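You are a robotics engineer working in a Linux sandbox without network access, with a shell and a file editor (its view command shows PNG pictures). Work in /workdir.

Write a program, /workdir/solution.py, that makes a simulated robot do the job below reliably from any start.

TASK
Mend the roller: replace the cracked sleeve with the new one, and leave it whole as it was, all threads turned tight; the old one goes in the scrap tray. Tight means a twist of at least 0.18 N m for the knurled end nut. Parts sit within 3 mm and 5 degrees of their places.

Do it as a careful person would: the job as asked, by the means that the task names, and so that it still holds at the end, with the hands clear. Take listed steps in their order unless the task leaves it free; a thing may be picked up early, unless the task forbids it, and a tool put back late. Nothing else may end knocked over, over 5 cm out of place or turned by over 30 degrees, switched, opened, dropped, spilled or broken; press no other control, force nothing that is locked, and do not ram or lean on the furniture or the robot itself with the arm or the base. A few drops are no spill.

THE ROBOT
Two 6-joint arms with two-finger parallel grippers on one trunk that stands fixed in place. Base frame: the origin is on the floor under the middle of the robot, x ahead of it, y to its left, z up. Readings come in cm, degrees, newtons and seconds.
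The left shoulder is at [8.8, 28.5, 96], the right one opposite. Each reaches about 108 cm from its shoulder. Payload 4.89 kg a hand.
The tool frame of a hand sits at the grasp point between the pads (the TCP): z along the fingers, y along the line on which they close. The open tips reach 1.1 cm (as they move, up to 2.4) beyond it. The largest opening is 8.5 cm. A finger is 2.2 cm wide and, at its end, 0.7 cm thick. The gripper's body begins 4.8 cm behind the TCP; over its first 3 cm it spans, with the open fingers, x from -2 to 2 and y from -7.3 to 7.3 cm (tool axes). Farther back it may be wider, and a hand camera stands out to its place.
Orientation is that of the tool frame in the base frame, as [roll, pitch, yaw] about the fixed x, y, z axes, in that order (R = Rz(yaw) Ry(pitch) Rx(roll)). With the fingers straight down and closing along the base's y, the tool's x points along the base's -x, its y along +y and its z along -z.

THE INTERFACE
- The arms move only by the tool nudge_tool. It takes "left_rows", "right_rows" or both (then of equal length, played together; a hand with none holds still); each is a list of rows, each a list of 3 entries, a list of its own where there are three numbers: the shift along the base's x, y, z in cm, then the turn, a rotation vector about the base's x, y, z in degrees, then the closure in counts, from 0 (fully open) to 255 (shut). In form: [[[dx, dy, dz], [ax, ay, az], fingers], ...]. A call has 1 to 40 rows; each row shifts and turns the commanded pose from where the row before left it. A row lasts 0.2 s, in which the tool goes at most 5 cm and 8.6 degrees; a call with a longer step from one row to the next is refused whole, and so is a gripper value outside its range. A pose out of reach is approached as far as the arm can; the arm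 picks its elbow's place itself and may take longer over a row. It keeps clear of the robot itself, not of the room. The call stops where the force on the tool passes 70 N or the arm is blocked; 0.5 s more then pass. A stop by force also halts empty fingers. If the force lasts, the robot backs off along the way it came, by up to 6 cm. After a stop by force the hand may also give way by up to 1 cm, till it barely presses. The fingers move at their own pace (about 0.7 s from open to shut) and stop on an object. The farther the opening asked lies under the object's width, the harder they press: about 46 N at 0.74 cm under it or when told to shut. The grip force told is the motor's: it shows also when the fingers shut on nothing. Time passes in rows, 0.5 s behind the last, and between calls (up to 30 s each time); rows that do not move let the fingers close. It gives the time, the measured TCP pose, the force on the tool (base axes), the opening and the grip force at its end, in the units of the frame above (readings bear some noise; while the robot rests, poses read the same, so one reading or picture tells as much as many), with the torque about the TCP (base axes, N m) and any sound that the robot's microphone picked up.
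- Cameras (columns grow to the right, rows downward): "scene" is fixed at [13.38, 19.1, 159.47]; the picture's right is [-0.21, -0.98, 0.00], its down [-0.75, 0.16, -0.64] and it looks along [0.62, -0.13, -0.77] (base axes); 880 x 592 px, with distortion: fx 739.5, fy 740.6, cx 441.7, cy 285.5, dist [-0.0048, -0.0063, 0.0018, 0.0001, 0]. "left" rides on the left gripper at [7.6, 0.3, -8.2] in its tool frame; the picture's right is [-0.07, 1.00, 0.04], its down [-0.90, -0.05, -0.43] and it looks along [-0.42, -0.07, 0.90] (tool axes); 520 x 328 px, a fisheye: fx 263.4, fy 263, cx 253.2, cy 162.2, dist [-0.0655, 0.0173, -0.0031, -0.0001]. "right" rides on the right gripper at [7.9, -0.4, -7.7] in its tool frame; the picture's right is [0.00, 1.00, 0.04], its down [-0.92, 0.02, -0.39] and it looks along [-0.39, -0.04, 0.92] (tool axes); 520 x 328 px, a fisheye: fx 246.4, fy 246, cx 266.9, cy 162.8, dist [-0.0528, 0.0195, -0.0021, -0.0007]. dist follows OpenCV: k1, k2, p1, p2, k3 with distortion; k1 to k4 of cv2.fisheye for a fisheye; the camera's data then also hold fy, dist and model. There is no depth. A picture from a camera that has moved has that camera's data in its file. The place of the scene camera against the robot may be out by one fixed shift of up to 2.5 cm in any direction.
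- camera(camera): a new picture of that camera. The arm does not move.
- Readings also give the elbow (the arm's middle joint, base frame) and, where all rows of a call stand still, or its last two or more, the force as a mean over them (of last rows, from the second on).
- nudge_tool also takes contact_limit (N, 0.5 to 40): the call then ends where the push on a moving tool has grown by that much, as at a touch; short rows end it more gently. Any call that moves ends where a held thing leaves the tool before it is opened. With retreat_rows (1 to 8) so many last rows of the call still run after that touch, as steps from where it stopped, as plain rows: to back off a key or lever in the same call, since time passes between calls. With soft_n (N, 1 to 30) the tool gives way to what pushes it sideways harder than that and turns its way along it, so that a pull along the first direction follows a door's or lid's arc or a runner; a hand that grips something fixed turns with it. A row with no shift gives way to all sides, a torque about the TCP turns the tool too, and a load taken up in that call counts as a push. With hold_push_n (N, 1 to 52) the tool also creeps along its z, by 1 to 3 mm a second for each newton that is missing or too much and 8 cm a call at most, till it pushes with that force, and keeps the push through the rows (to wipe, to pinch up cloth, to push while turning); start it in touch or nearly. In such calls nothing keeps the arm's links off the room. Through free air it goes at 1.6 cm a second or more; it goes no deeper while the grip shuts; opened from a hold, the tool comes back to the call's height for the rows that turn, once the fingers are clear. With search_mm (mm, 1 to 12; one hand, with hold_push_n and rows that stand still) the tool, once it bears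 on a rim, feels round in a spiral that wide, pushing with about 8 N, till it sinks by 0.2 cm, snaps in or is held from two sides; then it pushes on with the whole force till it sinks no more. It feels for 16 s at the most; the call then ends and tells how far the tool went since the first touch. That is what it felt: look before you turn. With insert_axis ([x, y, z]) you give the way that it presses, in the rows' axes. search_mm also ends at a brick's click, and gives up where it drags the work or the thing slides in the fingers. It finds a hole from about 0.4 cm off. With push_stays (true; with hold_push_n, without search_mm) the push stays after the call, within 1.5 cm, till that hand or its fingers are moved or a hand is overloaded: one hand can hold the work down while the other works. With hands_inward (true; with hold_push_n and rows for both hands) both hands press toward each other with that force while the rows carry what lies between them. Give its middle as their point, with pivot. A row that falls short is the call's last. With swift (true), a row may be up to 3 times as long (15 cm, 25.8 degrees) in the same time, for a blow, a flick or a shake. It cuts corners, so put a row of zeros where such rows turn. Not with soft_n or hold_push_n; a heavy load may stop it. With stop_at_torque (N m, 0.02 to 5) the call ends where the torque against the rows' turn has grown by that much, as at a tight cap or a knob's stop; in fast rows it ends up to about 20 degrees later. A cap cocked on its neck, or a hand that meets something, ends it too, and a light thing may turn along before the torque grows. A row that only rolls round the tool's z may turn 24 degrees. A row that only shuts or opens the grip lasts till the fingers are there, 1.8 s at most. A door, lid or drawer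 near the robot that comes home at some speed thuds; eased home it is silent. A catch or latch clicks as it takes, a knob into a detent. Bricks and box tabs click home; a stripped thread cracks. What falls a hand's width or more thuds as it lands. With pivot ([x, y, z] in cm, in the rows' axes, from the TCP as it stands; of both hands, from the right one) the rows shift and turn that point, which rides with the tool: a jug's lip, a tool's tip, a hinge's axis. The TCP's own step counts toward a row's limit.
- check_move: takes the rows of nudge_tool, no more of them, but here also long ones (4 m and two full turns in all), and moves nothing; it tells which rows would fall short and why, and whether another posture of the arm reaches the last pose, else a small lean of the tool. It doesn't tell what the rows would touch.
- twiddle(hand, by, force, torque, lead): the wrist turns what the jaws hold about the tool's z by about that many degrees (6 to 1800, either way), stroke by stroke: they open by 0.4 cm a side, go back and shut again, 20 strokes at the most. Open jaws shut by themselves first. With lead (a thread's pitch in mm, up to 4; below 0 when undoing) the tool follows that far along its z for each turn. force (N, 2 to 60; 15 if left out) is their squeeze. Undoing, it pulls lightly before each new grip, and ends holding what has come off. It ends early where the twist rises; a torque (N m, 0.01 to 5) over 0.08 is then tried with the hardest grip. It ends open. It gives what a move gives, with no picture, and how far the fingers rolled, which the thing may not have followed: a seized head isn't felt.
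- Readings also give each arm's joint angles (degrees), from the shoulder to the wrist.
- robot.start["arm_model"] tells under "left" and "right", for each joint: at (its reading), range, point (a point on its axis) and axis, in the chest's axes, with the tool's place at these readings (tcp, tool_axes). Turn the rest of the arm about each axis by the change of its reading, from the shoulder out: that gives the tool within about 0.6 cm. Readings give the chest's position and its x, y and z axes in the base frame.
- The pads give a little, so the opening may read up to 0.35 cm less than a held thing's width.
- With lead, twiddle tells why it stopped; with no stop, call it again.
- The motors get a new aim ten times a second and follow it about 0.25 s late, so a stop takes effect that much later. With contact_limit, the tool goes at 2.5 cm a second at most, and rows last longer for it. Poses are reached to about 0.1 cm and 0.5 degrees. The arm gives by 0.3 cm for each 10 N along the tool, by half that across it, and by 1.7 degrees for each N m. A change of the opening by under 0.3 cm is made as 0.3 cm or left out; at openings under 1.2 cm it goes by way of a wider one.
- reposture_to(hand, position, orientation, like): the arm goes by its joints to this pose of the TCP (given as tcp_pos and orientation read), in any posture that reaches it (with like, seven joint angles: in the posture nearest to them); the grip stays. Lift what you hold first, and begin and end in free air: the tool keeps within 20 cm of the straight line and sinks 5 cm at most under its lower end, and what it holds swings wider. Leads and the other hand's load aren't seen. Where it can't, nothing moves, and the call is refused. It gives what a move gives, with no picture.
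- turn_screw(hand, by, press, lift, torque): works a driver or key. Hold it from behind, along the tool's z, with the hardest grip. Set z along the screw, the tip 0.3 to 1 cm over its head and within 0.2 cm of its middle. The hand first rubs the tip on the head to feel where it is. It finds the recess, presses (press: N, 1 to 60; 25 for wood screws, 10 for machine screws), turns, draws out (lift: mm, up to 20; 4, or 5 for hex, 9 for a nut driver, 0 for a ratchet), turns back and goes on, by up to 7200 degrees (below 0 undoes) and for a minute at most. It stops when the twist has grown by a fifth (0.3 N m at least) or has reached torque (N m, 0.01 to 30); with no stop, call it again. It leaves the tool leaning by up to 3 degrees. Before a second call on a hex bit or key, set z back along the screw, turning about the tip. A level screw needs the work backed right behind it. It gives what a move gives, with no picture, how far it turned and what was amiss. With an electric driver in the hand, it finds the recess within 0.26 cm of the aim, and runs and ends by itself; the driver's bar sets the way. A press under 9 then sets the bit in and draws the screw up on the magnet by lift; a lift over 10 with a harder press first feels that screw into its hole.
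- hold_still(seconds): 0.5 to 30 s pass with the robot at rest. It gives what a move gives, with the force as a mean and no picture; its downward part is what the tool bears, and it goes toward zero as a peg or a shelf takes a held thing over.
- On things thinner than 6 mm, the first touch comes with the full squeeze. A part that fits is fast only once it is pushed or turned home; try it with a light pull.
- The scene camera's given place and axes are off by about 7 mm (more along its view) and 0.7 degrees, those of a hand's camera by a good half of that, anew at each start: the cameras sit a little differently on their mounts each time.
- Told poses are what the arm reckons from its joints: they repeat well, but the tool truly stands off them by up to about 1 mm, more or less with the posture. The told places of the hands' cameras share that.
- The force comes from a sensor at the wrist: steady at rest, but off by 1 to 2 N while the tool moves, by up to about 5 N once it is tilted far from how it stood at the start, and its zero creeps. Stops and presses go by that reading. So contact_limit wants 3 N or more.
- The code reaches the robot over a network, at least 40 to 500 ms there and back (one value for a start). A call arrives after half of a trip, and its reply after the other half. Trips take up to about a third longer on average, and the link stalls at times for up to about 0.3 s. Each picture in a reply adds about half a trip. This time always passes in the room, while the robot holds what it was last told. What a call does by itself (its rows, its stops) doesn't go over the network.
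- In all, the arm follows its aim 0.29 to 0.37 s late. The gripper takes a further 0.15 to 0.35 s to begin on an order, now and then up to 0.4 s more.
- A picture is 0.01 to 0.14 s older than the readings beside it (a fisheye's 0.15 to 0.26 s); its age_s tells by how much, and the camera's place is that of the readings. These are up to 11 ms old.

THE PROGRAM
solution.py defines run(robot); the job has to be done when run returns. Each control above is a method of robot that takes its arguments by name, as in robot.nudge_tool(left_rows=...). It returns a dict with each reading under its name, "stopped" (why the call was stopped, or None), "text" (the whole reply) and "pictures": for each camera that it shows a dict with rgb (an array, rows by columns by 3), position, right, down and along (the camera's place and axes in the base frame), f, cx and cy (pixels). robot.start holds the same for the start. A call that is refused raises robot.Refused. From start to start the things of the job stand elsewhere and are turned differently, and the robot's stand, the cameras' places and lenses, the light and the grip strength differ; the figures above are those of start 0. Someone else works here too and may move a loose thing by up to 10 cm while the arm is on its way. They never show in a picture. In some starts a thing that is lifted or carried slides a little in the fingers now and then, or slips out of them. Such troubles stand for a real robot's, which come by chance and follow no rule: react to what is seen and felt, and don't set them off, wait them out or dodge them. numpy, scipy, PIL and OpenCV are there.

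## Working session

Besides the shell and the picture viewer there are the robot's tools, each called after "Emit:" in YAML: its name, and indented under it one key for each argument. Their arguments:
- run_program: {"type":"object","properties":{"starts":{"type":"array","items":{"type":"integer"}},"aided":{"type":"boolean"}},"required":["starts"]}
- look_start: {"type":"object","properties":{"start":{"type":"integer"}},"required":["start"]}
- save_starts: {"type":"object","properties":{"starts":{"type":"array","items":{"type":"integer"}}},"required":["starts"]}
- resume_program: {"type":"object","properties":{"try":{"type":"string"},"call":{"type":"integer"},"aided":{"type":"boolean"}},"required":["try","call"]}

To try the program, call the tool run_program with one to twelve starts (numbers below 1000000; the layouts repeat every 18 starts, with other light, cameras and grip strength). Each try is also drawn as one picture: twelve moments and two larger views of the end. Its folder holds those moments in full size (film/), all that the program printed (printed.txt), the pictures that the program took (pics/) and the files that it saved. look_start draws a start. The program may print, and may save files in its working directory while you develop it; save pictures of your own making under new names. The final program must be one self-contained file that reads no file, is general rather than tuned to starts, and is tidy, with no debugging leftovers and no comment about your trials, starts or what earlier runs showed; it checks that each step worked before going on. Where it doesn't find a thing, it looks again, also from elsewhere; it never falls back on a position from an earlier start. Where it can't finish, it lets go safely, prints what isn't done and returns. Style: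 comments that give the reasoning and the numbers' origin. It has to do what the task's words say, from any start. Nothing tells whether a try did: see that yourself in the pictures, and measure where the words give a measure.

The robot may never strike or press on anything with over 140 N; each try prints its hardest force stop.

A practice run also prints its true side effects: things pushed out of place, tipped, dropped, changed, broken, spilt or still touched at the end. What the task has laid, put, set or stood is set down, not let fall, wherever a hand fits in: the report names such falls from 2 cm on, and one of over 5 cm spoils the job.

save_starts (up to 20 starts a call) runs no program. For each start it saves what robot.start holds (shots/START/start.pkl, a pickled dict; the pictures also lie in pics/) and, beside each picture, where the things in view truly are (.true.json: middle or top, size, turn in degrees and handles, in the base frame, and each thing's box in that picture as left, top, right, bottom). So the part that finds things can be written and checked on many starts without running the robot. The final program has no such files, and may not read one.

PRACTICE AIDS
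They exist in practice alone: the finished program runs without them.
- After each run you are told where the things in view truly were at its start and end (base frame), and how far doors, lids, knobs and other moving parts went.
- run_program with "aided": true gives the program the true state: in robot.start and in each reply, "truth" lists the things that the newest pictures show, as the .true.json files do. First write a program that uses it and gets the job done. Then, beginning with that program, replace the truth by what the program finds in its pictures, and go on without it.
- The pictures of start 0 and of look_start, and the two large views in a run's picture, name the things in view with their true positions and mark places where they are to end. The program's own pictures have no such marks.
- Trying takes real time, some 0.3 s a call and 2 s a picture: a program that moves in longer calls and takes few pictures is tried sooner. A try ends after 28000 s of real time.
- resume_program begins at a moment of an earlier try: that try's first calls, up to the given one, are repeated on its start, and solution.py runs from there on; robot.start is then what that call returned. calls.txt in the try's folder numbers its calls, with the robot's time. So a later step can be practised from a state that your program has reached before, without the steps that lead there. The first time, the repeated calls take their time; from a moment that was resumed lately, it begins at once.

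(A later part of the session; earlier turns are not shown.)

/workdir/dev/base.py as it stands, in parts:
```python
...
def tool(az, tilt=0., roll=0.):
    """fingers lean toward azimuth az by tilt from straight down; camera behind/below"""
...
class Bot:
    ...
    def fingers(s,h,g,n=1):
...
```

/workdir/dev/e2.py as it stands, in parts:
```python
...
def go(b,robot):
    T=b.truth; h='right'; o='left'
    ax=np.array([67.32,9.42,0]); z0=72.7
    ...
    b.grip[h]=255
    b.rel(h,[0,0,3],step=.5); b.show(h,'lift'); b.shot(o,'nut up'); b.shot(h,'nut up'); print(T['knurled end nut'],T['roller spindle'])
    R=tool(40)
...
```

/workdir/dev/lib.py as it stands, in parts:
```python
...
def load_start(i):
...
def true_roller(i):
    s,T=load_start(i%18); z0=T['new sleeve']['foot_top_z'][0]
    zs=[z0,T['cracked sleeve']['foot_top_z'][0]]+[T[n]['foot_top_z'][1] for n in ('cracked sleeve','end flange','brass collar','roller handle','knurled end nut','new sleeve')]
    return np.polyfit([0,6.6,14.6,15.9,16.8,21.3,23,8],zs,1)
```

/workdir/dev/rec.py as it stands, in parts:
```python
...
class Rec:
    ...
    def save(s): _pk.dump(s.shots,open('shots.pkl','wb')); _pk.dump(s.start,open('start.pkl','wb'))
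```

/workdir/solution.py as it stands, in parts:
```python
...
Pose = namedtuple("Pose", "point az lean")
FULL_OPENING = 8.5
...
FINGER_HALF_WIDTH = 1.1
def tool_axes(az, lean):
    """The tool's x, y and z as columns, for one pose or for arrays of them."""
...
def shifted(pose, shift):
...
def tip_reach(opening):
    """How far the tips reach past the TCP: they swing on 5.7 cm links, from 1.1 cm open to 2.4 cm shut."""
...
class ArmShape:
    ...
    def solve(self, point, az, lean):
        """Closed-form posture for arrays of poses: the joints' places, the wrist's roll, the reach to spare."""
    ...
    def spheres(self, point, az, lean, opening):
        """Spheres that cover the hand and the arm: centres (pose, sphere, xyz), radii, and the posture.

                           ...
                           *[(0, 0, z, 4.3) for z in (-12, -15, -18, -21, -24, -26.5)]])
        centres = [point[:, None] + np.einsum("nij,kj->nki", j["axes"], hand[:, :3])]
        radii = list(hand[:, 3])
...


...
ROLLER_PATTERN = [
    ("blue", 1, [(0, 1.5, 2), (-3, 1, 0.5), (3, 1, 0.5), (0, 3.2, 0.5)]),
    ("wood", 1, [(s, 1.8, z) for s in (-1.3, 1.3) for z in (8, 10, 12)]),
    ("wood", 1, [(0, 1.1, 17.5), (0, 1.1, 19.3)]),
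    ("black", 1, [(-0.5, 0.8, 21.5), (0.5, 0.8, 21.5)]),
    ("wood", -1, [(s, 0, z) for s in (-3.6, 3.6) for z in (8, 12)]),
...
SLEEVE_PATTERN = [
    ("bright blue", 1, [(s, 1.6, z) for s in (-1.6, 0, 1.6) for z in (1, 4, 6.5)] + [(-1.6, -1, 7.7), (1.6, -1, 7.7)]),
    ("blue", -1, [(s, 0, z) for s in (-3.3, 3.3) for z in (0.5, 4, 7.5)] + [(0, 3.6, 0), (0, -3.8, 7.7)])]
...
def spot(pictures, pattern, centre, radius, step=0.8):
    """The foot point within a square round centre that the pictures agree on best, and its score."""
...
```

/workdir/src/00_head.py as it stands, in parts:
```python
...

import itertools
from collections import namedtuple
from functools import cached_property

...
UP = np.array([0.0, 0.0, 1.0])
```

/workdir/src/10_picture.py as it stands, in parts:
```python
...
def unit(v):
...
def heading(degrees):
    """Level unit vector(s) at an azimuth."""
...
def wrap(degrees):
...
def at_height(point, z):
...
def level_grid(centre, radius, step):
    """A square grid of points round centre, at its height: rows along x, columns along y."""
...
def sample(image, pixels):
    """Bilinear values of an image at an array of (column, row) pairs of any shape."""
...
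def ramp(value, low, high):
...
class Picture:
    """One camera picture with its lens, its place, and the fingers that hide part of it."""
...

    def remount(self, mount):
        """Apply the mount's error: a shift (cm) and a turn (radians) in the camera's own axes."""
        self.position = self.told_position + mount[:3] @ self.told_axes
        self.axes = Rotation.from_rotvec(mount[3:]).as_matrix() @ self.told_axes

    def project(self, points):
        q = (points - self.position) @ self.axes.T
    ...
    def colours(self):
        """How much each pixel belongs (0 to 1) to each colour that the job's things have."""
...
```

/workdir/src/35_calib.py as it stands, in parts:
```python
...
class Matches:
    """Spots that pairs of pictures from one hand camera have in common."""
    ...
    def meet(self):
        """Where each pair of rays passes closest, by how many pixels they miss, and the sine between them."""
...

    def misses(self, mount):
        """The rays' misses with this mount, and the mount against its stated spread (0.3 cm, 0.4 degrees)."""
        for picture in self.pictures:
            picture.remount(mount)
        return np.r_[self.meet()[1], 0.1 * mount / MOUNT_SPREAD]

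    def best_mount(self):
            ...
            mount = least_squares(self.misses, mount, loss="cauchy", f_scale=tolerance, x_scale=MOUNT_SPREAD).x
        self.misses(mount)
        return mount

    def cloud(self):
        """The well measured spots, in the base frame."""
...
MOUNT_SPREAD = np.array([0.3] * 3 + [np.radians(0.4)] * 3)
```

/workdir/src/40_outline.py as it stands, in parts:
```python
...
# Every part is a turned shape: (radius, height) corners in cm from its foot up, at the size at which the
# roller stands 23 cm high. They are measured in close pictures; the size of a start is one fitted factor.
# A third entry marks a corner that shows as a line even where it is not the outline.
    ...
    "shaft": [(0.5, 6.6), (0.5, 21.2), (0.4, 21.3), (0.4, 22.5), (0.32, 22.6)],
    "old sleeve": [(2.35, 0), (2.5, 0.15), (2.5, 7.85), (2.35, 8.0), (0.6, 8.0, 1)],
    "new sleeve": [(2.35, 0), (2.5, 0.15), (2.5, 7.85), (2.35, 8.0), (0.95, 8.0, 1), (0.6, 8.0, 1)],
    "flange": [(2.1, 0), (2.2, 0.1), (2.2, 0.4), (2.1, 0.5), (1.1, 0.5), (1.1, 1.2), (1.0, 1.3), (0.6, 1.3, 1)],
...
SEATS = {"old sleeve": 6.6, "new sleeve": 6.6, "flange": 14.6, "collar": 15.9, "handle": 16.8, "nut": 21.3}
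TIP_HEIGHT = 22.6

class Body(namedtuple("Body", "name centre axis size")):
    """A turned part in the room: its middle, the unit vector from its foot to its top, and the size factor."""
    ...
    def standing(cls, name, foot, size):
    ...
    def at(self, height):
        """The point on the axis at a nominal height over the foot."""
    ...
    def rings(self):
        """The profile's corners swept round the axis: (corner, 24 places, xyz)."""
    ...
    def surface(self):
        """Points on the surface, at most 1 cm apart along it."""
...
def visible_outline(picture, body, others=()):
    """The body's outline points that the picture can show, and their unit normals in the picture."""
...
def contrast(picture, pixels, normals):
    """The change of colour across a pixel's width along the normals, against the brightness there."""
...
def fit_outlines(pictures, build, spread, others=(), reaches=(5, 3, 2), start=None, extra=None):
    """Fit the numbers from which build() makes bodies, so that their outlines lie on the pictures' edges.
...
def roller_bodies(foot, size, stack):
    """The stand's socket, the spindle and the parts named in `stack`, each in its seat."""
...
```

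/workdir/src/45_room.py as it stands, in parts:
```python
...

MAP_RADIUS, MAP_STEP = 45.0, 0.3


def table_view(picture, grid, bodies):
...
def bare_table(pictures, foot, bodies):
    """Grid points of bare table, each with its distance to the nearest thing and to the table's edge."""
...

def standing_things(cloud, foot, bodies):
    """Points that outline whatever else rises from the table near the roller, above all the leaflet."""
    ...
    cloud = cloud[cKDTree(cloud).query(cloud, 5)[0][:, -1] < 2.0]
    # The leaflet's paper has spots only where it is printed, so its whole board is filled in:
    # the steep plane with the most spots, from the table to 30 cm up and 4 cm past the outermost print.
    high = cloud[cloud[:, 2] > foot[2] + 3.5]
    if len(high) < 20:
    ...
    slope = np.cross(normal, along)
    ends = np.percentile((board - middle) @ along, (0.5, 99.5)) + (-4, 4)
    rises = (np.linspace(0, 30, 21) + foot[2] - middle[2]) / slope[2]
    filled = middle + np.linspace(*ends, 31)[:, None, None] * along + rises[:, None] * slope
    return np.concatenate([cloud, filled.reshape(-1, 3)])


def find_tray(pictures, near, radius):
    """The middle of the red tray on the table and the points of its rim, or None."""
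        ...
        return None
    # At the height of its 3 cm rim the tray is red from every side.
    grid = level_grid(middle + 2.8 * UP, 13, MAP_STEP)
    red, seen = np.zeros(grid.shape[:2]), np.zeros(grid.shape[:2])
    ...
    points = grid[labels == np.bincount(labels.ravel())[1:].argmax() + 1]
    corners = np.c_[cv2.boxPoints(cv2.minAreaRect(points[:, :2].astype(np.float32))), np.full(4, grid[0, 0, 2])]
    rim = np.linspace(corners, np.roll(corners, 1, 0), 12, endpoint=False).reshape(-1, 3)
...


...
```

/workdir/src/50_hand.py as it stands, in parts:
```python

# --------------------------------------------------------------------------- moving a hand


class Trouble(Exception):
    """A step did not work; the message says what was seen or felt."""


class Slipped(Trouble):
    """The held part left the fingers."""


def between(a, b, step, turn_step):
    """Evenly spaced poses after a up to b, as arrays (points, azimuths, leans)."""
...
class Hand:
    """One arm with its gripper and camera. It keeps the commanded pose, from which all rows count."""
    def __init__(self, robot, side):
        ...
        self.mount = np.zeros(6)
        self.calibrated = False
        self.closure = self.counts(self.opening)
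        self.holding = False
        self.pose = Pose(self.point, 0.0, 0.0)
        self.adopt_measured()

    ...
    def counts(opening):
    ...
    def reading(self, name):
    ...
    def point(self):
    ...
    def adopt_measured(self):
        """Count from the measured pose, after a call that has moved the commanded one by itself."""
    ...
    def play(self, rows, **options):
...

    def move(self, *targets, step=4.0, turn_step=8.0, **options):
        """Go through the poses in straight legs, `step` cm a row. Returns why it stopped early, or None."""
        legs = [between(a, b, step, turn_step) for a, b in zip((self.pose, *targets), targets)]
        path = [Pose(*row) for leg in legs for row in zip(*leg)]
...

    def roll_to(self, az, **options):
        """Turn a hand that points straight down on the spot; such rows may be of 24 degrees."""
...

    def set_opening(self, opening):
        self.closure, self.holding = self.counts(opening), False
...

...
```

View /workdir/pics/z.png

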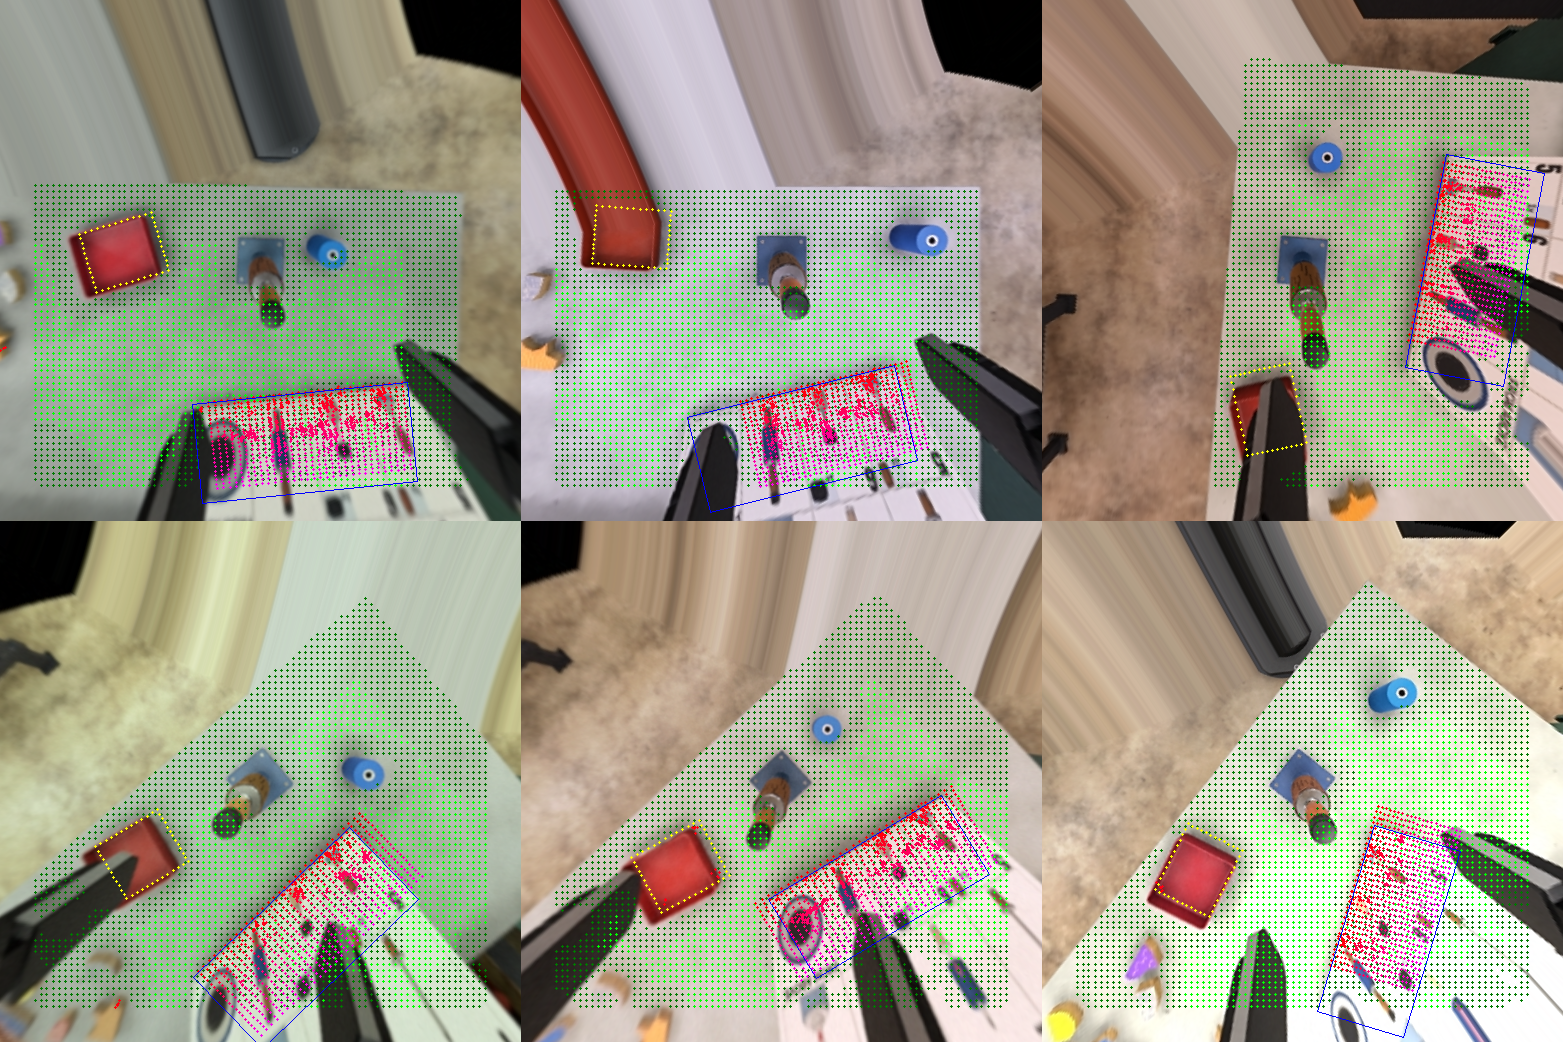

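```bash
cd /workdir; python3 - <<'EOF'
p='src/45_room.py'; s=open(p).read()
s=s.replace('''    # The leaflet's paper has spots only where it is printed, so its whole board is filled in:
    # the steep plane with the most spots, from the table to 30 cm up and 4 cm past the outermost print.
''','''    # The leaflet has spots only where it is printed, so its whole board (up to 45 by 30 cm) is filled in
    # on the steep plane with the most spots. Width that was not seen may lie at either end.
''')
s=s.replace('''    ends = np.percentile((board - middle) @ along, (0.5, 99.5)) + (-4, 4)
''','''    ends = np.percentile((board - middle) @ along, (0.5, 99.5))
    ends += np.clip(42 - np.ptp(ends), 3, 12) * np.array([-1, 1])
''')
s=s.replace('''    # At the height of its 3 cm rim the tray is red from every side.
    grid = level_grid(middle + 2.8 * UP, 13, MAP_STEP)''','''    # Half way up its 3 cm wall, the near foot and the far rim stand out equally far in any view.
    grid = level_grid(middle + 1.5 * UP, 13, MAP_STEP)''')
s=s.replace("np.full(4, grid[0, 0, 2])]","np.full(4, near[2] + 3)]")
s=s.replace('''def standing_things(''','''def stand_plate(pictures, foot):
    """Points on the blue plate of the stand."""
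    grid = level_grid(foot + PLATE_HEIGHT * UP, 7, 0.5)
    return grid[sum(sample(p.colours["blue"], p.project(grid)) for p in pictures) > 0.4 * len(pictures)]


def standing_things(''')
s=s.replace("MAP_RADIUS, MAP_STEP = 45.0, 0.3\n","MAP_RADIUS, MAP_STEP = 45.0, 0.3\nPLATE_HEIGHT, TRAY_FLOOR = 0.5, 0.4\n")
open(p,'w').write(s)

p='src/50_hand.py'; s=open(p).read()
s=s.replace("        self.holding = False\n        self.pose","        self.held = None  # the held part, as a Body in the tool frame\n        self.pose")
i=s.index("    def set_opening")
s=s[:i]+'''    def lower(self, z, speed=1.0):
        """Go straight down to the height z at `speed` cm/s, or until a touch. True if it touched."""
        return bool(self.move(self.pose._replace(point=at_height(self.pose.point, z)),
                              step=0.2 * speed, contact_limit=TOUCH))

    def set_opening(self, opening):
        self.closure, self.held = self.counts(opening), None
        self.play([[[0, 0, 0], [0, 0, 0], self.closure]])

    def grasp(self, body, width):
        """Shut the fingers on a part, and check by the opening that it is this part."""
        self.set_opening(0)
        # The pads give by up to 0.35 cm.
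        if not -0.5 < self.opening - width < 0.3:
            found = self.opening
            self.set_opening(max(width, found) + SPARE_OPENING)
            raise Trouble(f"the fingers shut to {found:.1f} cm where the {body.name} is {width:.1f} cm wide")
        self.note_held(body.moved(self.axes[:, 1] * (self.axes[:, 1] @ (self.point - body.centre))))

    def note_held(self, body):
        self.held = body._replace(centre=(body.centre - self.point) @ self.axes, axis=body.axis @ self.axes)

    @property
    def load(self):
        """The held part where it is now."""
        return self.held._replace(centre=self.point + self.axes @ self.held.centre, axis=self.axes @ self.held.axis)

    def check_hold(self):
        # No part is under 0.8 cm thick in any direction.
        if self.held and (self.opening < 0.4 or "left the tool" in (self.reply["stopped"] or "")):
            name, self.held = self.held.name, None
            raise Trouble(f"the {name} left the fingers")

    def twiddle(self, **arguments):
        self.reply = self.robot.twiddle(hand=self.side, **arguments)
        self.adopt_measured()
        self.closure = 255 if self.reading("grasp_force") > 5 else self.counts(self.opening)
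        return self.reply["stopped"] or ""

    def look(self):
        time.sleep(0.25)  # a picture is up to 0.26 s old, and the arm has to be at rest in it
        self.reply = {**self.reply, **self.robot.camera(camera=self.side)}
        picture = Picture(self.reply["pictures"][self.side], (self.point, self.axes, self.opening))
        picture.remount(self.mount)
        return picture
'''
s=s.replace('''

class Slipped(Trouble):
    """The held part left the fingers."""
''','')
s=s.replace('''moving a hand

''','''moving a hand

TOUCH = 4.0  # N: the least contact limit that stays clear of the sensor's error of 1 to 2 N
SPARE_OPENING = 1.8  # cm by which the fingers stand wider than a part that they go over

''')
open(p,'w').write(s)
p='src/00_head.py'; s=open(p).read(); s=s.replace("import itertools\n","import itertools\nimport time\n"); open(p,'w').write(s)
EOF
cat > src/60_bench.py <<'EOF'


# --------------------------------------------------------------------------- planning

# For an upright part: how high over its foot the fingers' lowest corner goes, and its width there.
# The corner stays just above whatever is under the part; the flange is taken by its hub.
GRIPS = {"nut": (0.25, 2.6), "handle": (0.9, 2.55), "collar": (0.15, 2.0), "flange": (0.63, 2.2),
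         "old sleeve": (4.7, 5.0), "new sleeve": (4.7, 5.0)}
# From the palm to the fingertips there are 7.2 cm, but the spindle stands 7.5 cm out of the flange's disc
# and 8 cm out of the sleeve. With these leans it passes beside the gripper's body.
SPINDLE_LEANS = {"nut": 0.0, "handle": 0.0, "collar": 0.0, "flange": 25.0, "old sleeve": 45.0, "new sleeve": 45.0}
ANY_ROLL = np.arange(-165.0, 166.0, 15.0)
LEAST_CLEARANCE = 0.3


def upright_grip(body, lean):
    """The part in the tool frame when it is gripped standing, with its axis through the pads' low corner."""
    low, width = np.array(GRIPS[body.name]) * body.size
    x = FINGER_HALF_WIDTH * np.clip(lean / 40, -1, 1)
    axis = UP @ tool_axes(0.0, lean)
    crossing = low + (FINGER_HALF_WIDTH - abs(x)) * abs(axis[0])
    return body._replace(centre=np.array([x, 0, tip_reach(width)]) + (body.length / 2 - crossing) * axis, axis=axis)


def fallen_grip(body, az, lean):
    """The part in the tool frame when it is gripped as it lies, by its widest place, as deep as the table lets."""
    height, depth = {"flange": (0.25, 0.45), "collar": (0.45, 0.45), "nut": (0.8, 0.5), "handle": (2.6, 1.0)}.get(
        body.name, (6.2, 1.4))
    x, sine, cosine = 0.25 * np.clip(lean / 30, -1, 1), abs(np.sin(np.radians(lean))), np.cos(np.radians(lean))
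    room = body.at(height)[2] - body.rings()[..., 2].min() - 0.15
    depth = min(depth, (room - (FINGER_HALF_WIDTH - abs(x)) * sine) / cosine)
    axes = tool_axes(az, lean)
    centre = np.array([x, 0, tip_reach(2 * body.radius) - depth]) + (body.centre - body.at(height)) @ axes
    return body._replace(centre=centre, axis=body.axis @ axes)


def upright_lean(held):
    """The lean at which a held part stands upright."""
    return np.degrees(np.arctan2(-held.axis[0], -held.axis[2]))


def pose_with(held, centre, az, lean):
    """The pose that has the held part's middle at `centre`."""
    return Pose(centre - tool_axes(az, lean) @ held.centre, az, lean)


def hang(held, lean, width):
    """How far the lowest point of a held part, or of the fingers, is under the part's middle."""
    up = UP @ tool_axes(0.0, lean)
    corner = tip_reach(width) * up[2] - FINGER_HALF_WIDTH * abs(up[0])
    return held.centre @ up - min((held.rings() @ up).min(), corner)


class Bench:
    """What is known of the table, and which poses and paths keep an arm clear of it."""

    def __init__(self, foot, size):
        self.foot, self.size = foot, size  # the spindle's axis on the table top, and the roller's size factor
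        self.stack = ["old sleeve", "flange", "collar", "handle", "nut"]
        self.loose = {}  # name: Body, for the parts that are off the spindle and not in a hand
        self.fixed = self.tray_rim = np.zeros((0, 3))
        self.tray = self.table = None

    @property
    def roller(self):
        return roller_bodies(self.foot, self.size, self.stack)

    @property
    def tip_z(self):
        return self.foot[2] + TIP_HEIGHT * self.size

    def seated(self, name):
        return Body.standing(name, self.foot + UP * self.size * SEATS[name], self.size)

    def clearance(self, hand, points, az, lean, opening, at=None, held=None):
        """For arrays of poses, the arm's least distance to anything; -100 out of reach.

        `at` names what the fingers work on and so may be near: "roller" or a loose part.
        """
        centres, radii, posture = hand.shape.spheres(points, az, lean, opening)
        if held:
            heights = np.linspace(-0.35, 0.35, 3)[:, None] * held.length
            local = np.einsum("nij,kj->nki", posture["axes"], held.centre + heights * held.axis)
            centres = np.concatenate([centres, points[:, None] + local], 1)
            radii = np.r_[radii, [held.radius + 0.3] * 3]
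        things = np.concatenate([self.fixed, self.tray_rim, *(b.surface() for b in self.loose.values() if b.name != at)])
        gaps = cKDTree(np.concatenate([b.surface() for b in self.roller])).query(centres, distance_upper_bound=10)[0]
        if at == "roller":
            gaps[:, :9] = np.inf
        if len(things):
            gaps = np.minimum(gaps, cKDTree(things).query(centres, distance_upper_bound=10)[0])
        gaps[:, 4:48] = np.minimum(gaps[:, 4:48], centres[:, 4:48, 2] - self.foot[2])
        reached = (posture["spare"] > 0) & (abs(posture["roll"]) < 171)  # the last joint ends at 175 degrees
        return np.where(reached, np.minimum((gaps - radii).min(1), 4.0), -100.0)

    def best_pose(self, hand, held, centres, lean, rise, at=None, azimuths=None, costs=0.0, next_lean=None):
        """The clearest pose that has the part `held` at one of `centres`, free for `rise` cm above; or None.

        With next_lean, the hand must also fit there with that lean, to take the part again.
        """
        centres = np.atleast_2d(centres)
        planes = np.array([hand.plane(centre) for centre in centres])[:, None]
        rolls = ANY_ROLL + 0 * planes if azimuths is None else wrap(np.array(azimuths) - planes)
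        az = (planes + rolls).ravel()
        points = np.repeat(centres, rolls.shape[1], 0) - tool_axes(az, lean + 0 * az) @ held.centre
        trials = [(points + UP * up, lean) for up in np.linspace(0, rise, 2 + int(rise / 8))]
        if next_lean is not None:
            trials.append((points + UP, next_lean))
        opening = min(2 * held.radius + SPARE_OPENING, FULL_OPENING)
        gaps = self.clearance(hand, np.concatenate([t[0] for t in trials]), np.tile(az, len(trials)),
                              np.repeat([t[1] for t in trials], len(az)), opening, at).reshape(len(trials), -1).min(0)
        posture = hand.shape.solve(points, az, lean + 0 * az)
        score = (np.minimum(gaps, 2.5) + np.minimum(posture["spare"], 4) / 4 - abs(posture["roll"]) / 120
                 - np.repeat(costs + np.zeros(len(centres)), rolls.shape[1]))
        best = np.argmax(np.where(gaps >= LEAST_CLEARANCE, score, -np.inf))
        if gaps[best] < LEAST_CLEARANCE:
            return None
        return Pose(points[best], posture["plane"][best] + wrap(az[best] - posture["plane"][best]), lean)

    def parking_spots(self, hand, name):
        """Free places on the table where this hand can take a part from above, with their costs."""
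        points, to_things, to_edge = self.table
        distance = np.linalg.norm(points - self.foot, axis=1)
        others = np.concatenate([self.tray_rim, *(b.surface() for b in self.loose.values() if b.name != name)])
        free = (to_things > 3.5) & (to_edge > 6) & (distance < 32) & (cKDTree(others[:, :2]).query(points[:, :2])[0] > 6)
        # Near the roller, but far from the edge: a part that falls bounces and rolls.
        points, costs = points[free], (0.06 * distance - 0.08 * np.minimum(to_edge, 22))[free]
        planes = hand.shape.solve(points, 0 * costs, 0 * costs)["plane"]
        fits = np.min([self.clearance(hand, points + 2.5 * UP + shift, planes, 0 * costs, 5.0, name)
                       for shift in (0, 2 * heading(planes))], 0) > 1.5
        order = np.flatnonzero(fits)[np.argsort(costs[fits])]
        order = np.r_[order[:60:4], order[60::16]]
        return points[order], costs[order]

    def route(self, hand, goal, at=None):
        """Poses that lead to the goal: straight if that is clear, else over the lowest level that is."""
        start = hand.pose
        routes = [[goal]]
        top = max(start.point[2], goal.point[2])
        for z in [top, *(z for z in self.foot[2] + np.array([16, 24, 30, 35, 41]) if z > top)]:
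            a, b = (pose._replace(point=at_height(pose.point, z)) for pose in (start, goal))
            routes.append([a, b, goal])
            # Half way the hand may point straight down and be nearer the shoulder, where it turns freely.
            middle = (a.point + b.point) / 2
            inward = unit((hand.shape.base - middle) * (1, 1, 0))
            routes += [[a, Pose(middle + pull * inward, (a.az + b.az) / 2, 0.0), b, goal] for pull in (0, 12, 24)]
        worst = []
        for poses in routes:
            legs = [between(a, b, 1.0, 5.0) for a, b in zip([start, start, *poses], [start, *poses])]
            gaps = self.clearance(hand, *(np.concatenate(c) for c in zip(*legs)), hand.opening, at, hand.held)
            worst.append(gaps.min())
            if worst[-1] >= max(min(1.5, gaps[0] - 0.2, gaps[-1] - 0.2), -1.5):
                return poses
        if max(worst) < LEAST_CLEARANCE:
            raise Trouble(f"the {hand.side} arm has no clear path to {goal.point.round(1)}")
        return routes[int(np.argmax(worst))]
EOF
cat > src/47_measure.py <<'EOF'


# --------------------------------------------------------------------------- measuring parts

PART_COLOURS = {"old sleeve": "wood", "new sleeve": "blue", "handle": "wood", "collar": "brass", "nut": "black"}


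def slide_to_edges(pictures, body, radius, others=()):
    """The body, shifted level by up to `radius` cm to where its outline has the most contrast."""
    shifts = level_grid(np.zeros(3), radius, 0.07).reshape(-1, 1, 3)  # 0.07 cm is about a pixel
    score = np.zeros(len(shifts))
    for picture in pictures:
        points, normals = visible_outline(picture, body, others)
        if len(points):
            drift = picture.project(body.centre + shifts) - picture.project(body.centre)
            score += np.sqrt(ramp(contrast(picture, picture.project(points) + drift, normals), 2, 40)).sum(1)
    return body.moved(shifts[score.argmax(), 0])


def find_again(picture, body, others, radius=1.2):
    """A part that should lie as known and within `radius` cm of its known place; None if it does not."""
    near = slide_to_edges([picture], body, radius, others)
    fit = fit_outlines([picture], lambda v: [near.moved(v)], (0.3, 0.3, 0.004), others, (4, 2, 2))
    debug("find_again", body.name, fit.bodies[0], fit.support)
    return fit.bodies[0] if fit.support > 0.45 else None


def measure_roller(picture, bodies, others=()):
    """The roller's bodies as they stand now: the spindle has play in its socket, and each part on the spindle."""
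    pivot = bodies[0].at(0)

    def build(v):
        turn = np.array([v[2], v[3], 0])
        moved = [b.moved(np.r_[v[:2], 0] + np.cross(turn, b.centre - pivot), turn) for b in bodies[1:]]
        return moved[:2] + [b.moved(np.r_[v[4 + 2 * k:6 + 2 * k], 0]) for k, b in enumerate(moved[2:])]

    spread = [0.02] * 2 + [0.002] * 2 + [0.02] * 2 * (len(bodies) - 3)
    fit = fit_outlines([picture], build, spread, others, (4, 2, 2))
    debug("roller", bodies[-1].name, fit.bodies[-1], fit.support, fit.values[:2], fit.values[2:4] * 22, fit.values[4:])
    return fit


def measure_held(picture, body):
    """A held part as it sits in the fingers now. Flat pads let it slide in their plane and swing about y."""
    axes = picture.tool[1]
    fit = fit_outlines([picture], lambda v: [body.moved(axes @ v[:3], v[3] * axes[:, 1])],
                       (0.05, 0.02, 0.05, 0.02), (), (5, 3, 2))
    debug("held", body.name, fit.bodies[0], fit.support, fit.values[:3], np.degrees(fit.values[3]))
    return fit
EOF
cat > src/70_job.py <<'EOF'


# --------------------------------------------------------------------------- the job

TABLE_GUESS = 73.0  # only to aim the first looks; the height is then measured
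PITCH = 0.125  # cm a turn: the spindle's end is 8 mm thick, an M8 thread
STROKE = 330.0  # degrees of the wrist's 350


class Job:
    def __init__(self, robot):
        self.robot = robot
        self.hands = [Hand(robot, "right"), Hand(robot, "left")]
        self.bench = None
        self.overview_poses, self.overview = [], []

    # ---- getting about

    @staticmethod
    def rest_pose(hand):
        """In front of its own shoulder, 20 cm over the tallest thing on the table."""
        return Pose(hand.shape.base + (32, 0, 24), 0.0, 0.0)

    def travel(self, hand, goal, at=None):
        """Go to a pose through free air, after the other hand has made way."""
        for other in self.hands:
            if other is not hand and np.linalg.norm(other.point - self.rest_pose(other).point) > 1:
                other.move(*self.bench.route(other, self.rest_pose(other)))
        poses = [hand.pose]
        for pose in self.bench.route(hand, goal, at):
            if np.linalg.norm(pose.point - poses[-1].point) > 0.01 or not np.allclose(pose[1:], poses[-1][1:]):
                poses.append(pose)
        stopped = hand.move(*poses[1:], step=3.0 if hand.held else 4.0) if poses[1:] else None
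        if stopped or np.linalg.norm(hand.point - goal.point) > 0.6:
            raise Trouble(f"the {hand.side} hand did not get to {goal.point.round(1)}: {stopped or 'it fell short'}")

    # ---- looking round

    def find_roller(self):
        """Bring the hand that reaches it over the roller, and return the roller's rough foot."""
        pictures = [Picture(self.robot.start["pictures"]["scene"])]
        foot, _ = spot(pictures, ROLLER_PATTERN, np.array([70, 0, TABLE_GUESS]), 45)
        # The right arm comes from the table's open side; the left one has the leaflet beside its wrist.
        if self.hands[0].shape.solve(foot + 33 * UP, np.float64(0), np.float64(0))["spare"] < 4:
            self.hands.reverse()
        hand, other = self.hands
        other.move(self.rest_pose(other))
        az = hand.plane(foot)
        hand.move(Pose(foot + 35 * UP - 4 * heading(az), az, 0.0))
        foot, score = spot([hand.look()], ROLLER_PATTERN, foot, 15, 0.4)
        return foot

    def survey_poses(self, hand):
        """Views of the roller from all sides, leaning ones among them, over the height of anything near it."""
        foot, poses = self.bench.foot, []
        plane = hand.plane(foot)
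        for back, height, roll, lean in [(6, 29, 60, 30), (6, 29, 0, 35), (6, 29, -60, 30), (0, 28.5, -120, 0),
                                         (0, 28.5, 0, 0), (0, 28.5, 120, 0),
                                         (0, 34, 144, 0), (0, 34, 72, 0), (0, 34, 0, 0), (0, 34, -72, 0), (0, 34, -144, 0)]:
            pose = Pose(foot + height * UP - back * heading(plane + roll), np.float64(plane + roll), np.float64(lean))
            while hand.shape.solve(*pose)["spare"] < 0.5 and np.linalg.norm((pose.point - foot)[:2]) < 25:
                pose = shifted(pose, -heading(plane))
            poses.append(pose)
        return poses

    def calibrate(self, hand, pictures, top_z=None):
        """Fit the camera's mount together with the roller's foot and size; top_z is the nut's top as touched."""
        bench, matches = self.bench, Matches(pictures)
        mount = matches.best_mount()

        def build(v):
            matches.remount(mount + v[4:])
            return roller_bodies(bench.foot + v[:3], bench.size + v[3], bench.stack)

        def extra(v):
            # A touch is good to 0.03 cm; split in many small residuals it outweighs the edges' common bias.
            touched = 0 if top_z is None else bench.foot[2] + v[2] + ROLLER_HEIGHT * (bench.size + v[3]) - top_z
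            return np.r_[matches.meet()[1], np.full(4000, 2.0 * touched)]

        fit = fit_outlines(pictures, build, [1, 1, 1, 0.05, *MOUNT_SPREAD], extra=extra,
                           reaches=(12, 10, 8, 5, 3, 2) if top_z is None else (4, 3, 2))
        if fit.support < 0.55:
            raise Trouble("the roller's outline is not recognised in the hand camera")
        hand.mount, hand.calibrated = mount + fit.values[4:], True
        debug("calibrated", "nut", fit.bodies[-1], fit.support, bench.foot + fit.values[:3], bench.size + fit.values[3], hand.mount[:3], top_z)
        return bench.foot + fit.values[:3], bench.size + fit.values[3], matches.cloud()

    def survey(self):
        """Measure the roller, and map the new sleeve, the tray, the leaflet and the free table."""
        self.bench = bench = Bench(self.find_roller(), 1.0)
        hand, pictures = self.hands[0], []
        poses = self.survey_poses(hand)
        for pose in poses:
            hand.move(pose)
            pictures.append(hand.look())
        self.overview_poses, self.overview = poses[-5:], pictures[-5:]
        bench.foot, bench.size, _ = self.calibrate(hand, pictures)
        # Pictures alone leave the camera's offset along the tool open by 2 mm, so the nut's top is touched.
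        top = bench.foot + UP * (ROLLER_HEIGHT * bench.size + tip_reach(0))
        hand.closure = 255
        hand.move(hand.pose._replace(point=top + 1.2 * UP), step=1.5)
        if not hand.lower(top[2] - 0.8, 0.6):
            raise Trouble("the fingertips do not feel the nut where the pictures show it")
        top_z = hand.point[2] - tip_reach(0)
        hand.move(shifted(hand.pose, 2 * UP))
        bench.foot, bench.size, cloud = self.calibrate(hand, pictures, top_z)

        foot, score = spot(pictures, SLEEVE_PATTERN, bench.foot, 40)
        foot, _ = spot(pictures, SLEEVE_PATTERN, foot, 1.5, 0.2)
        bench.loose["new sleeve"] = Body.standing("new sleeve", foot, bench.size)
        bodies = [*bench.roller, bench.loose["new sleeve"]]
        bench.table = bare_table(pictures, bench.foot, bodies)
        bench.fixed = np.concatenate([standing_things(cloud, bench.foot, bodies), stand_plate(pictures, bench.foot)])
        bench.tray, bench.tray_rim = find_tray(pictures, bench.foot, 45)

    # ---- at the spindle

    def spindle_pose(self, hand, held, centre, lean):
        """A pose with the part at `centre` on the spindle, from which it can go up and off; or None."""
        rise = self.bench.tip_z + 3.5 - centre[2] + held.length / 2
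        return self.bench.best_pose(hand, held, centre, lean, rise, "roller")

    def take_off(self, name, hand):
        """Grip the top part of the stack and draw it straight up until it is 2 cm over the tip."""
        bench, lean = self.bench, SPINDLE_LEANS[name]
        body = bench.seated(name)
        held, width = upright_grip(body, lean), GRIPS[name][1] * bench.size
        pose = self.spindle_pose(hand, held, body.centre, lean)
        if name == "nut":
            pose = pose._replace(az=hand.plane(body.centre) - STROKE / 2)
        hand.closure = hand.counts(width + SPARE_OPENING + 1)
        self.travel(hand, pose._replace(point=at_height(pose.point, bench.tip_z + 5)))
        body = measure_roller(hand.look(), bench.roller).bodies[-1]
        pose = pose_with(held, body.centre, pose.az, lean)
        hand.move(shifted(pose, 1.5 * UP), step=1.5)
        if hand.lower(pose.point[2], 1.5):
            if hand.point[2] > pose.point[2] + 0.3:
                raise Trouble(f"the hand met something on its way down to the {name}")
            hand.move(shifted(hand.pose, 0.1 * UP))
        if name == "nut":
            self.undo_nut(hand, body)
        else:
            hand.grasp(body, width)
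        measure_held(hand.look(), hand.load)
        rise = bench.tip_z + 2 - hand.load.at(0)[2]
        if hand.move(shifted(hand.pose, rise * UP), step=0.5, contact_limit=12):
            raise Trouble(f"the {name} sticks on the spindle")
        bench.stack.remove(name)
        picture = hand.look()
        measure_held(picture, hand.load)
        measure_roller(picture, bench.roller, [hand.load])

    def stroke(self, hand, degrees, **options):
        """Turn the gripped nut, following its thread; positive undoes it."""
        goal = Pose(hand.pose.point + UP * PITCH * degrees / 360, hand.pose.az + degrees, 0.0)
        return hand.move(goal, **options)

    def undo_nut(self, hand, body):
        """Unscrew the nut, and end holding it."""
        width = GRIPS["nut"][1] * body.size
        # The thread is about six turns long. Full swings of the wrist run it off in a third of twiddle's time.
        for _ in range(7):
            hand.grasp(body, width)
            held = hand.held
            if self.stroke(hand, STROKE):
                raise Trouble(f"the nut does not turn: {hand.reply['stopped']}")
            body = hand.load
            hand.set_opening(width + 1.0)
            hand.move(hand.pose._replace(az=hand.pose.az - STROKE))
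            debug("stroke", "nut", hand.look() and body)
        for _ in range(4):
            if "come off" in hand.twiddle(by=-720, force=30, lead=-10 * PITCH):
                hand.held = held
                return
        raise Trouble("the nut does not come off its thread")

    def put_on(self, hand):
        """Thread the held part onto the spindle and lower it until it rests."""
        bench, name = self.bench, hand.held.name
        seat = bench.seated(name)
        pose = self.spindle_pose(hand, hand.held, seat.centre, upright_lean(hand.held))
        self.travel(hand, shifted(pose, UP * (bench.tip_z + 3 - seat.at(0)[2])))
        picture = hand.look()
        measure_held(picture, hand.load)
        shaft = measure_roller(picture, bench.roller, [hand.load]).bodies[1]
        tip = shaft.centre + shaft.axis * shaft.length / 2
        on_tip = pose_with(hand.held, tip + UP * seat.length / 2, pose.az, pose.lean)
        seat_z = pose.point[2]
        depth = 0.3 if name == "nut" else 1.9
        for k, offset in enumerate([np.zeros(3), *(0.12 * heading(np.arange(6) * 60.0)), *(0.27 * heading(np.arange(8) * 45.0))]):
            hand.move(shifted(on_tip, offset + 0.4 * UP), step=1.0)
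            hand.lower(on_tip.point[2] - 2.2)
            debug("peck", name, hand.look() and hand.load, k, on_tip.point[2] - hand.point[2])
            if hand.point[2] < on_tip.point[2] - depth:
                break
        else:
            raise Trouble(f"the {name} does not go onto the spindle")
        if name != "nut":
            hand.lower(seat_z + 0.6, 2.5)
            hand.lower(seat_z - 0.4)
            debug("seat", name, hand.look() and hand.load, hand.point[2] - seat_z)
            hand.set_opening(hand.opening + SPARE_OPENING)
        else:
            self.do_up_nut(hand, seat_z)
        bench.stack.append(name)
        hand.move(hand.pose._replace(point=at_height(hand.pose.point, bench.tip_z + 5)), step=2.0)
        measure_roller(hand.look(), bench.roller)

    def do_up_nut(self, hand, seat_z):
        width = GRIPS["nut"][1] * self.bench.size
        plane = hand.plane(hand.point)
        for _ in range(5):
            self.stroke(hand, plane - STROKE / 2 - hand.pose.az, stop_at_torque=0.15)
            body = hand.load
            hand.set_opening(width + 1.0)
            hand.move(hand.pose._replace(az=plane + STROKE / 2))
            debug("stroke", "nut", hand.look() and body, hand.point[2] - seat_z)
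            hand.grasp(body, width)
        hand.held = None
        for _ in range(4):
            stopped = hand.twiddle(by=1800, force=20, lead=10 * PITCH, torque=0.26)
            debug("twiddle", "nut", None, stopped, hand.reply["text"].split("chest axes")[1][50:], hand.point[2] - seat_z)
            if stopped:
                break

    # ---- on the table

    def parking_pose(self, hand, held, lean, next_lean=None):
        spots, costs = self.bench.parking_spots(self.hands[0], held.name)
        centres = spots + UP * hang(held, lean, 2 * held.radius)
        return self.bench.best_pose(hand, held, centres, lean, 9, held.name, None, costs, next_lean) if len(spots) else None

    def set_down(self, hand, pose):
        """Lower the held part until it bears, about at the pose; let go, rise, and see where it stands."""
        self.travel(hand, shifted(pose, 1.8 * UP))
        if not hand.lower(pose.point[2] - 1.2):
            raise Trouble(f"the {hand.held.name} met nothing where it was to be set down")
        body = hand.load
        measure_held(hand.look(), body)
        debug("down", body.name, body, hand.point[2] - pose.point[2])
        hand.set_opening(2 * body.radius + SPARE_OPENING)
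        floor = pose.point[2] + (tool_axes(pose.az, pose.lean) @ ((body.centre - hand.point) @ hand.axes))[2]
        body = body._replace(centre=at_height(body.centre, floor), axis=UP)
        self.bench.loose[body.name] = body
        hand.move(self.over(body, hand.pose), step=1.5)
        self.bench.loose[body.name] = find_again(hand.look(), body, self.bench.roller) or body

    @staticmethod
    def over(body, pose):
        """The pose raised until the fingertips (2.5 cm under the TCP at most) are 1.5 cm over the part."""
        return pose._replace(point=at_height(pose.point, body.rings()[..., 2].max() + 4))

    def pick_up(self, hand, body, held, pose, width):
        """Take a loose part, looking at it from just above first: it may have been moved."""
        hand.closure = hand.counts(2 * body.radius + SPARE_OPENING)
        self.travel(hand, self.over(body, pose))
        seen = find_again(hand.look(), body, self.bench.roller)
        if seen is None:
            raise Trouble(f"the {body.name} is not where it was")
        pose = shifted(pose, seen.centre - body.centre)
        hand.move(shifted(self.over(seen, pose), -UP))
        if hand.lower(pose.point[2], 2.0):
            if hand.point[2] > pose.point[2] + 0.3:
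                raise Trouble(f"the hand met something on its way down to the {body.name}")
            hand.move(shifted(hand.pose, 0.15 * UP))
        hand.grasp(seen, width)
        del self.bench.loose[body.name]
        measure_held(hand.look(), hand.load)
        hand.move(shifted(hand.pose, 4 * UP), step=1.5)

    def scrap(self, hand):
        bench = self.bench
        lean = hand.pose.lean
        pose = self.tray_pose(hand, hand.held, lean)
        self.travel(hand, shifted(pose, 6 * UP))
        hand.look()
        self.set_down(hand, pose)

    def tray_pose(self, hand, held, lean):
        bench = self.bench
        nearer = np.array([0.0, 1.0, 2.0])
        centres = bench.tray + nearer[:, None] * unit((hand.shape.base - bench.tray) * (1, 1, 0))
        centres = centres + UP * (TRAY_FLOOR + hang(held, lean, 2 * held.radius))
        return bench.best_pose(hand, held, centres, lean, 7, held.name, None, nearer)

    def do(self):
        self.survey()
        bench = self.bench
        for name in ("nut", "handle", "collar", "flange"):
            hand = self.hands[0]
            self.take_off(name, hand)
            self.set_down(hand, self.parking_pose(hand, hand.held, upright_lean(hand.held)))
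        body = bench.seated("old sleeve")
        held = upright_grip(body, 45.0)
        hand = next(h for h in self.hands if self.spindle_pose(h, held, body.centre, 45.0) and self.tray_pose(h, held, 45.0))
        self.take_off("old sleeve", hand)
        self.scrap(hand)
        for name in ("new sleeve", "flange", "collar", "handle", "nut"):
            hand, body, lean = self.hands[0], bench.loose[name], SPINDLE_LEANS[name]
            held = upright_grip(body, lean)
            self.pick_up(hand, body, held, bench.best_pose(hand, held, body.centre, lean, 9, name), GRIPS[name][1] * bench.size)
            self.put_on(hand)
        self.travel(hand, self.rest_pose(hand))
EOF
python3 - <<'EOF'
p='/workdir/src/35_calib.py'; s=open(p).read()
s=s.replace('''    def misses(self, mount):''','''    def remount(self, mount):
        for picture in self.pictures:
            picture.remount(mount)

    def misses(self, mount):''').replace('''        for picture in self.pictures:
            picture.remount(mount)
        return np.r_''','''        self.remount(mount)
        return np.r_''').replace("        self.misses(mount)\n","        self.remount(mount)\n")
open(p,'w').write(s)
p='/workdir/src/10_picture.py'; s=open(p).read()
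s=s.replace('''as_matrix() @ self.told_axes
''','''as_matrix() @ self.told_axes
        self.__dict__.pop("open_view", None)
''')
open(p,'w').write(s)
p='/workdir/src/40_outline.py'; s=open(p).read()
s=s.replace("TIP_HEIGHT = 22.6","TIP_HEIGHT, ROLLER_HEIGHT = 22.6, 23.0")
open(p,'w').write(s)
p='/workdir/src/50_hand.py'; s=open(p).read()
s=s.replace('''    def move(self, *targets, step=4.0, turn_step=8.0, **options):
        """Go through the poses in straight legs, `step` cm a row. Returns why it stopped early, or None."""
''','''    def move(self, *targets, step=4.0, **options):
        """Go through the poses in straight legs, `step` cm a row. Returns why it stopped early, or None."""
        # A row may turn by 8.6 degrees; a plain roll of the wrist, on the spot or along a thread, may be swift.
        rolls = (len(targets) == 1 and max(abs(self.pose.lean), abs(targets[0].lean)) < 1.5
                 and np.linalg.norm(targets[0].point - self.pose.point) < 0.3 and abs(targets[0].az - self.pose.az) > 20)
        turn_step, options = (23.0, {"swift": True, **options}) if rolls else (8.0, options)
''')
i=s.index("    def roll_to"); j=s.index("    def lower"); s=s[:i]+s[j:]
open(p,'w').write(s)
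EOF
cat > dev/main_dev.py <<'EOF'
TRUE_NAMES={'nut':'knurled end nut','handle':'roller handle','collar':'brass collar','flange':'end flange','old sleeve':'cracked sleeve','new sleeve':'new sleeve','shaft':'roller spindle'}
REC=None
def debug(tag,name,body,*rest):
    r=REC; t=r.truth.get(TRUE_NAMES.get(name)); e=''
    if t is not None and body is not None and TRUE_NAMES[name] in r.shots[-1]['fresh']: e=f"err {body.centre-t['centre']} tilt {np.degrees(np.arccos(np.clip(body.axis[2],-1,1))):.0f}/{t['tilt']}"
    if r.shots: r.shots[-1].setdefault('notes',[]).append((tag,name,None if body is None else tuple(body))); r.shots[-1]['tag']=f'{tag} {name}'
    print(f"#{r.n} t{r.last['clock']:.0f} s{len(r.shots)-1} {tag} {name} {e}",*[('%.2f'%x if isinstance(x,(float,np.floating)) else x) for x in rest],file=r.dbg); r.dbg.flush()
_look=Hand.look
def _look2(self):
    p=_look(self); REC.shots[-1].update(mount=self.mount.copy(),load=tuple(self.load) if self.held else None,stack=list(JOB.bench.stack) if JOB.bench else None); return p
Hand.look=_look2
def run(robot):
    global REC,JOB
    REC=robot=Rec(robot); robot.dbg=open('dbg.txt','w'); JOB=job=Job(robot)
    try: job.do()
    except Exception as e:
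        import traceback; traceback.print_exc(file=robot.dbg); print('FAILED',repr(e)[:200]); robot.dbg.flush()
        try: robot.camera(camera='scene'); job.hands[0].look()
        except Exception: pass
    finally:
        robot.save()
        if job.bench: _pk.dump({**{k:v for k,v in vars(job.bench).items() if k!='loose'},'mounts':{h.side:h.mount for h in job.hands}},open('bench.pkl','wb'))
EOF
cat > dev/build.sh <<'EOF'
cd /workdir; cat src/*.py dev/rec.py dev/main_dev.py "$@" > solution.py; python3 -m py_compile solution.py; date
EOF
cd dev; cat > t5.py <<'EOF'
# offline plan check on all layouts with true places
from lib import *
class FR: pass
LEAF={8:([100.7,33.7],-59),9:([94.8,21.4],-17),12:([94.2,-2.7],-84),15:([98.8,.9],-76),11:([103.1,11.7],-46)}
for i in range(18):
    s,T=load_start(i); r=FR(); r.start=s; job=Job(r); sz,z0=true_roller(i)
    job.bench=b=Bench(at_height(T['cracked sleeve']['centre'],z0),sz); b.tray=at_height(T['scrap']['top'],z0)
    b.loose['new sleeve']=ns=Body.standing('new sleeve',at_height(T['new sleeve']['centre'],z0),sz)
    L=(T['leaflet']['centre'][:2],T['leaflet']['yaw']) if 'leaflet' in T else LEAF.get(i)
    if L: b.fixed=(at_height(L[0],z0)+np.linspace(-25,25,31)[:,None,None]*heading(L[1])+np.linspace(0,1,21)[:,None]*(30*UP+17*heading(L[1]+90))-10*heading(L[1]+90)).reshape(-1,3)
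    b.stack=['old sleeve']; body=b.seated('old sleeve'); held=upright_grip(body,45.); out=[]
    for h in job.hands:
        f=lambda p:'--' if p is None else '%d/%.0f'%(p.az,h.shape.solve(p.point,np.float64(p.az),np.float64(p.lean))['spare'])
        out+=[h.side,'spare %.1f'%h.shape.solve(b.foot+33*UP,np.float64(0),np.float64(0))['spare'],f(job.spindle_pose(h,held,body.centre,45.)),'tray',f(job.tray_pose(h,held,45.)),'new',f(b.best_pose(h,held,ns.centre,45.,9,'new sleeve')),'|']
    print(i,bool(L),*out)
EOF
python3 t5.py
```

```text
0 True right spare 4.0 30/25 tray 10/20 new 38/25 | left spare 13.4 -16/18 tray -86/2 new -14/6 |
1 False right spare 2.9 25/25 tray 18/2 new 28/11 | left spare 7.8 -19/24 tray -29/6 new -31/13 |
2 True right spare 8.6 27/23 tray 15/8 new 39/12 | left spare 12.4 -22/19 tray -33/6 new 3/6 |
3 False right spare 0.7 23/24 tray 5/20 new 36/15 | left spare 3.9 -19/25 tray -- new -5/16 |
4 True right spare 4.8 30/25 tray 10/20 new 41/25 | left spare 14.2 -17/17 tray -86/2 new -9/5 |
5 True right spare 4.3 26/25 tray 17/5 new 12/5 | left spare 9.2 -19/23 tray -46/5 new -37/12 |
6 False right spare 18.4 20/12 tray 1/24 new 36/17 | left spare 10.4 -32/22 tray -80/4 new -23/6 |
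7 False right spare 12.2 19/20 tray -8/4 new 28/18 | left spare 5.9 -28/25 tray -47/10 new -25/16 |
8 True right spare -7.5 29/14 tray 13/9 new 37/16 | left spare 5.3 -10/25 tray 9/1 new -5/15 |
9 True right spare 8.7 27/23 tray 8/25 new 45/24 | left spare 12.9 -21/19 tray -89/4 new 33/6 |
10 False right spare -4.2 29/18 tray 10/13 new 37/22 | left spare 8.1 -12/24 tray 6/1 new -9/11 |
11 True right spare 4.2 24/25 tray 4/23 new 36/17 | left spare 6.6 -20/25 tray 0/1 new -6/16 |
12 True right spare 22.0 17/8 tray -42/5 new 13/15 | left spare 9.2 -35/23 tray -35/9 new -28/14 |
13 False right spare 12.3 28/19 tray 6/25 new 44/25 | left spare 14.8 -24/16 tray -76/5 new 20/3 |
14 True right spare 19.7 19/11 tray 0/21 new 29/24 | left spare 9.6 -33/23 tray -82/3 new -20/17 |
15 True right spare 14.3 22/18 tray -21/4 new 40/25 | left spare 10.7 -27/22 tray -47/14 new -8/6 |
16 False right spare 5.0 22/25 tray 0/10 new 10/11 | left spare 5.3 -22/25 tray -41/13 new -12/22 |
17 True right spare 7.4 30/25 tray 10/25 new 40/25 | left spare 15.6 -19/16 tray 16/5 new -11/4 |
```

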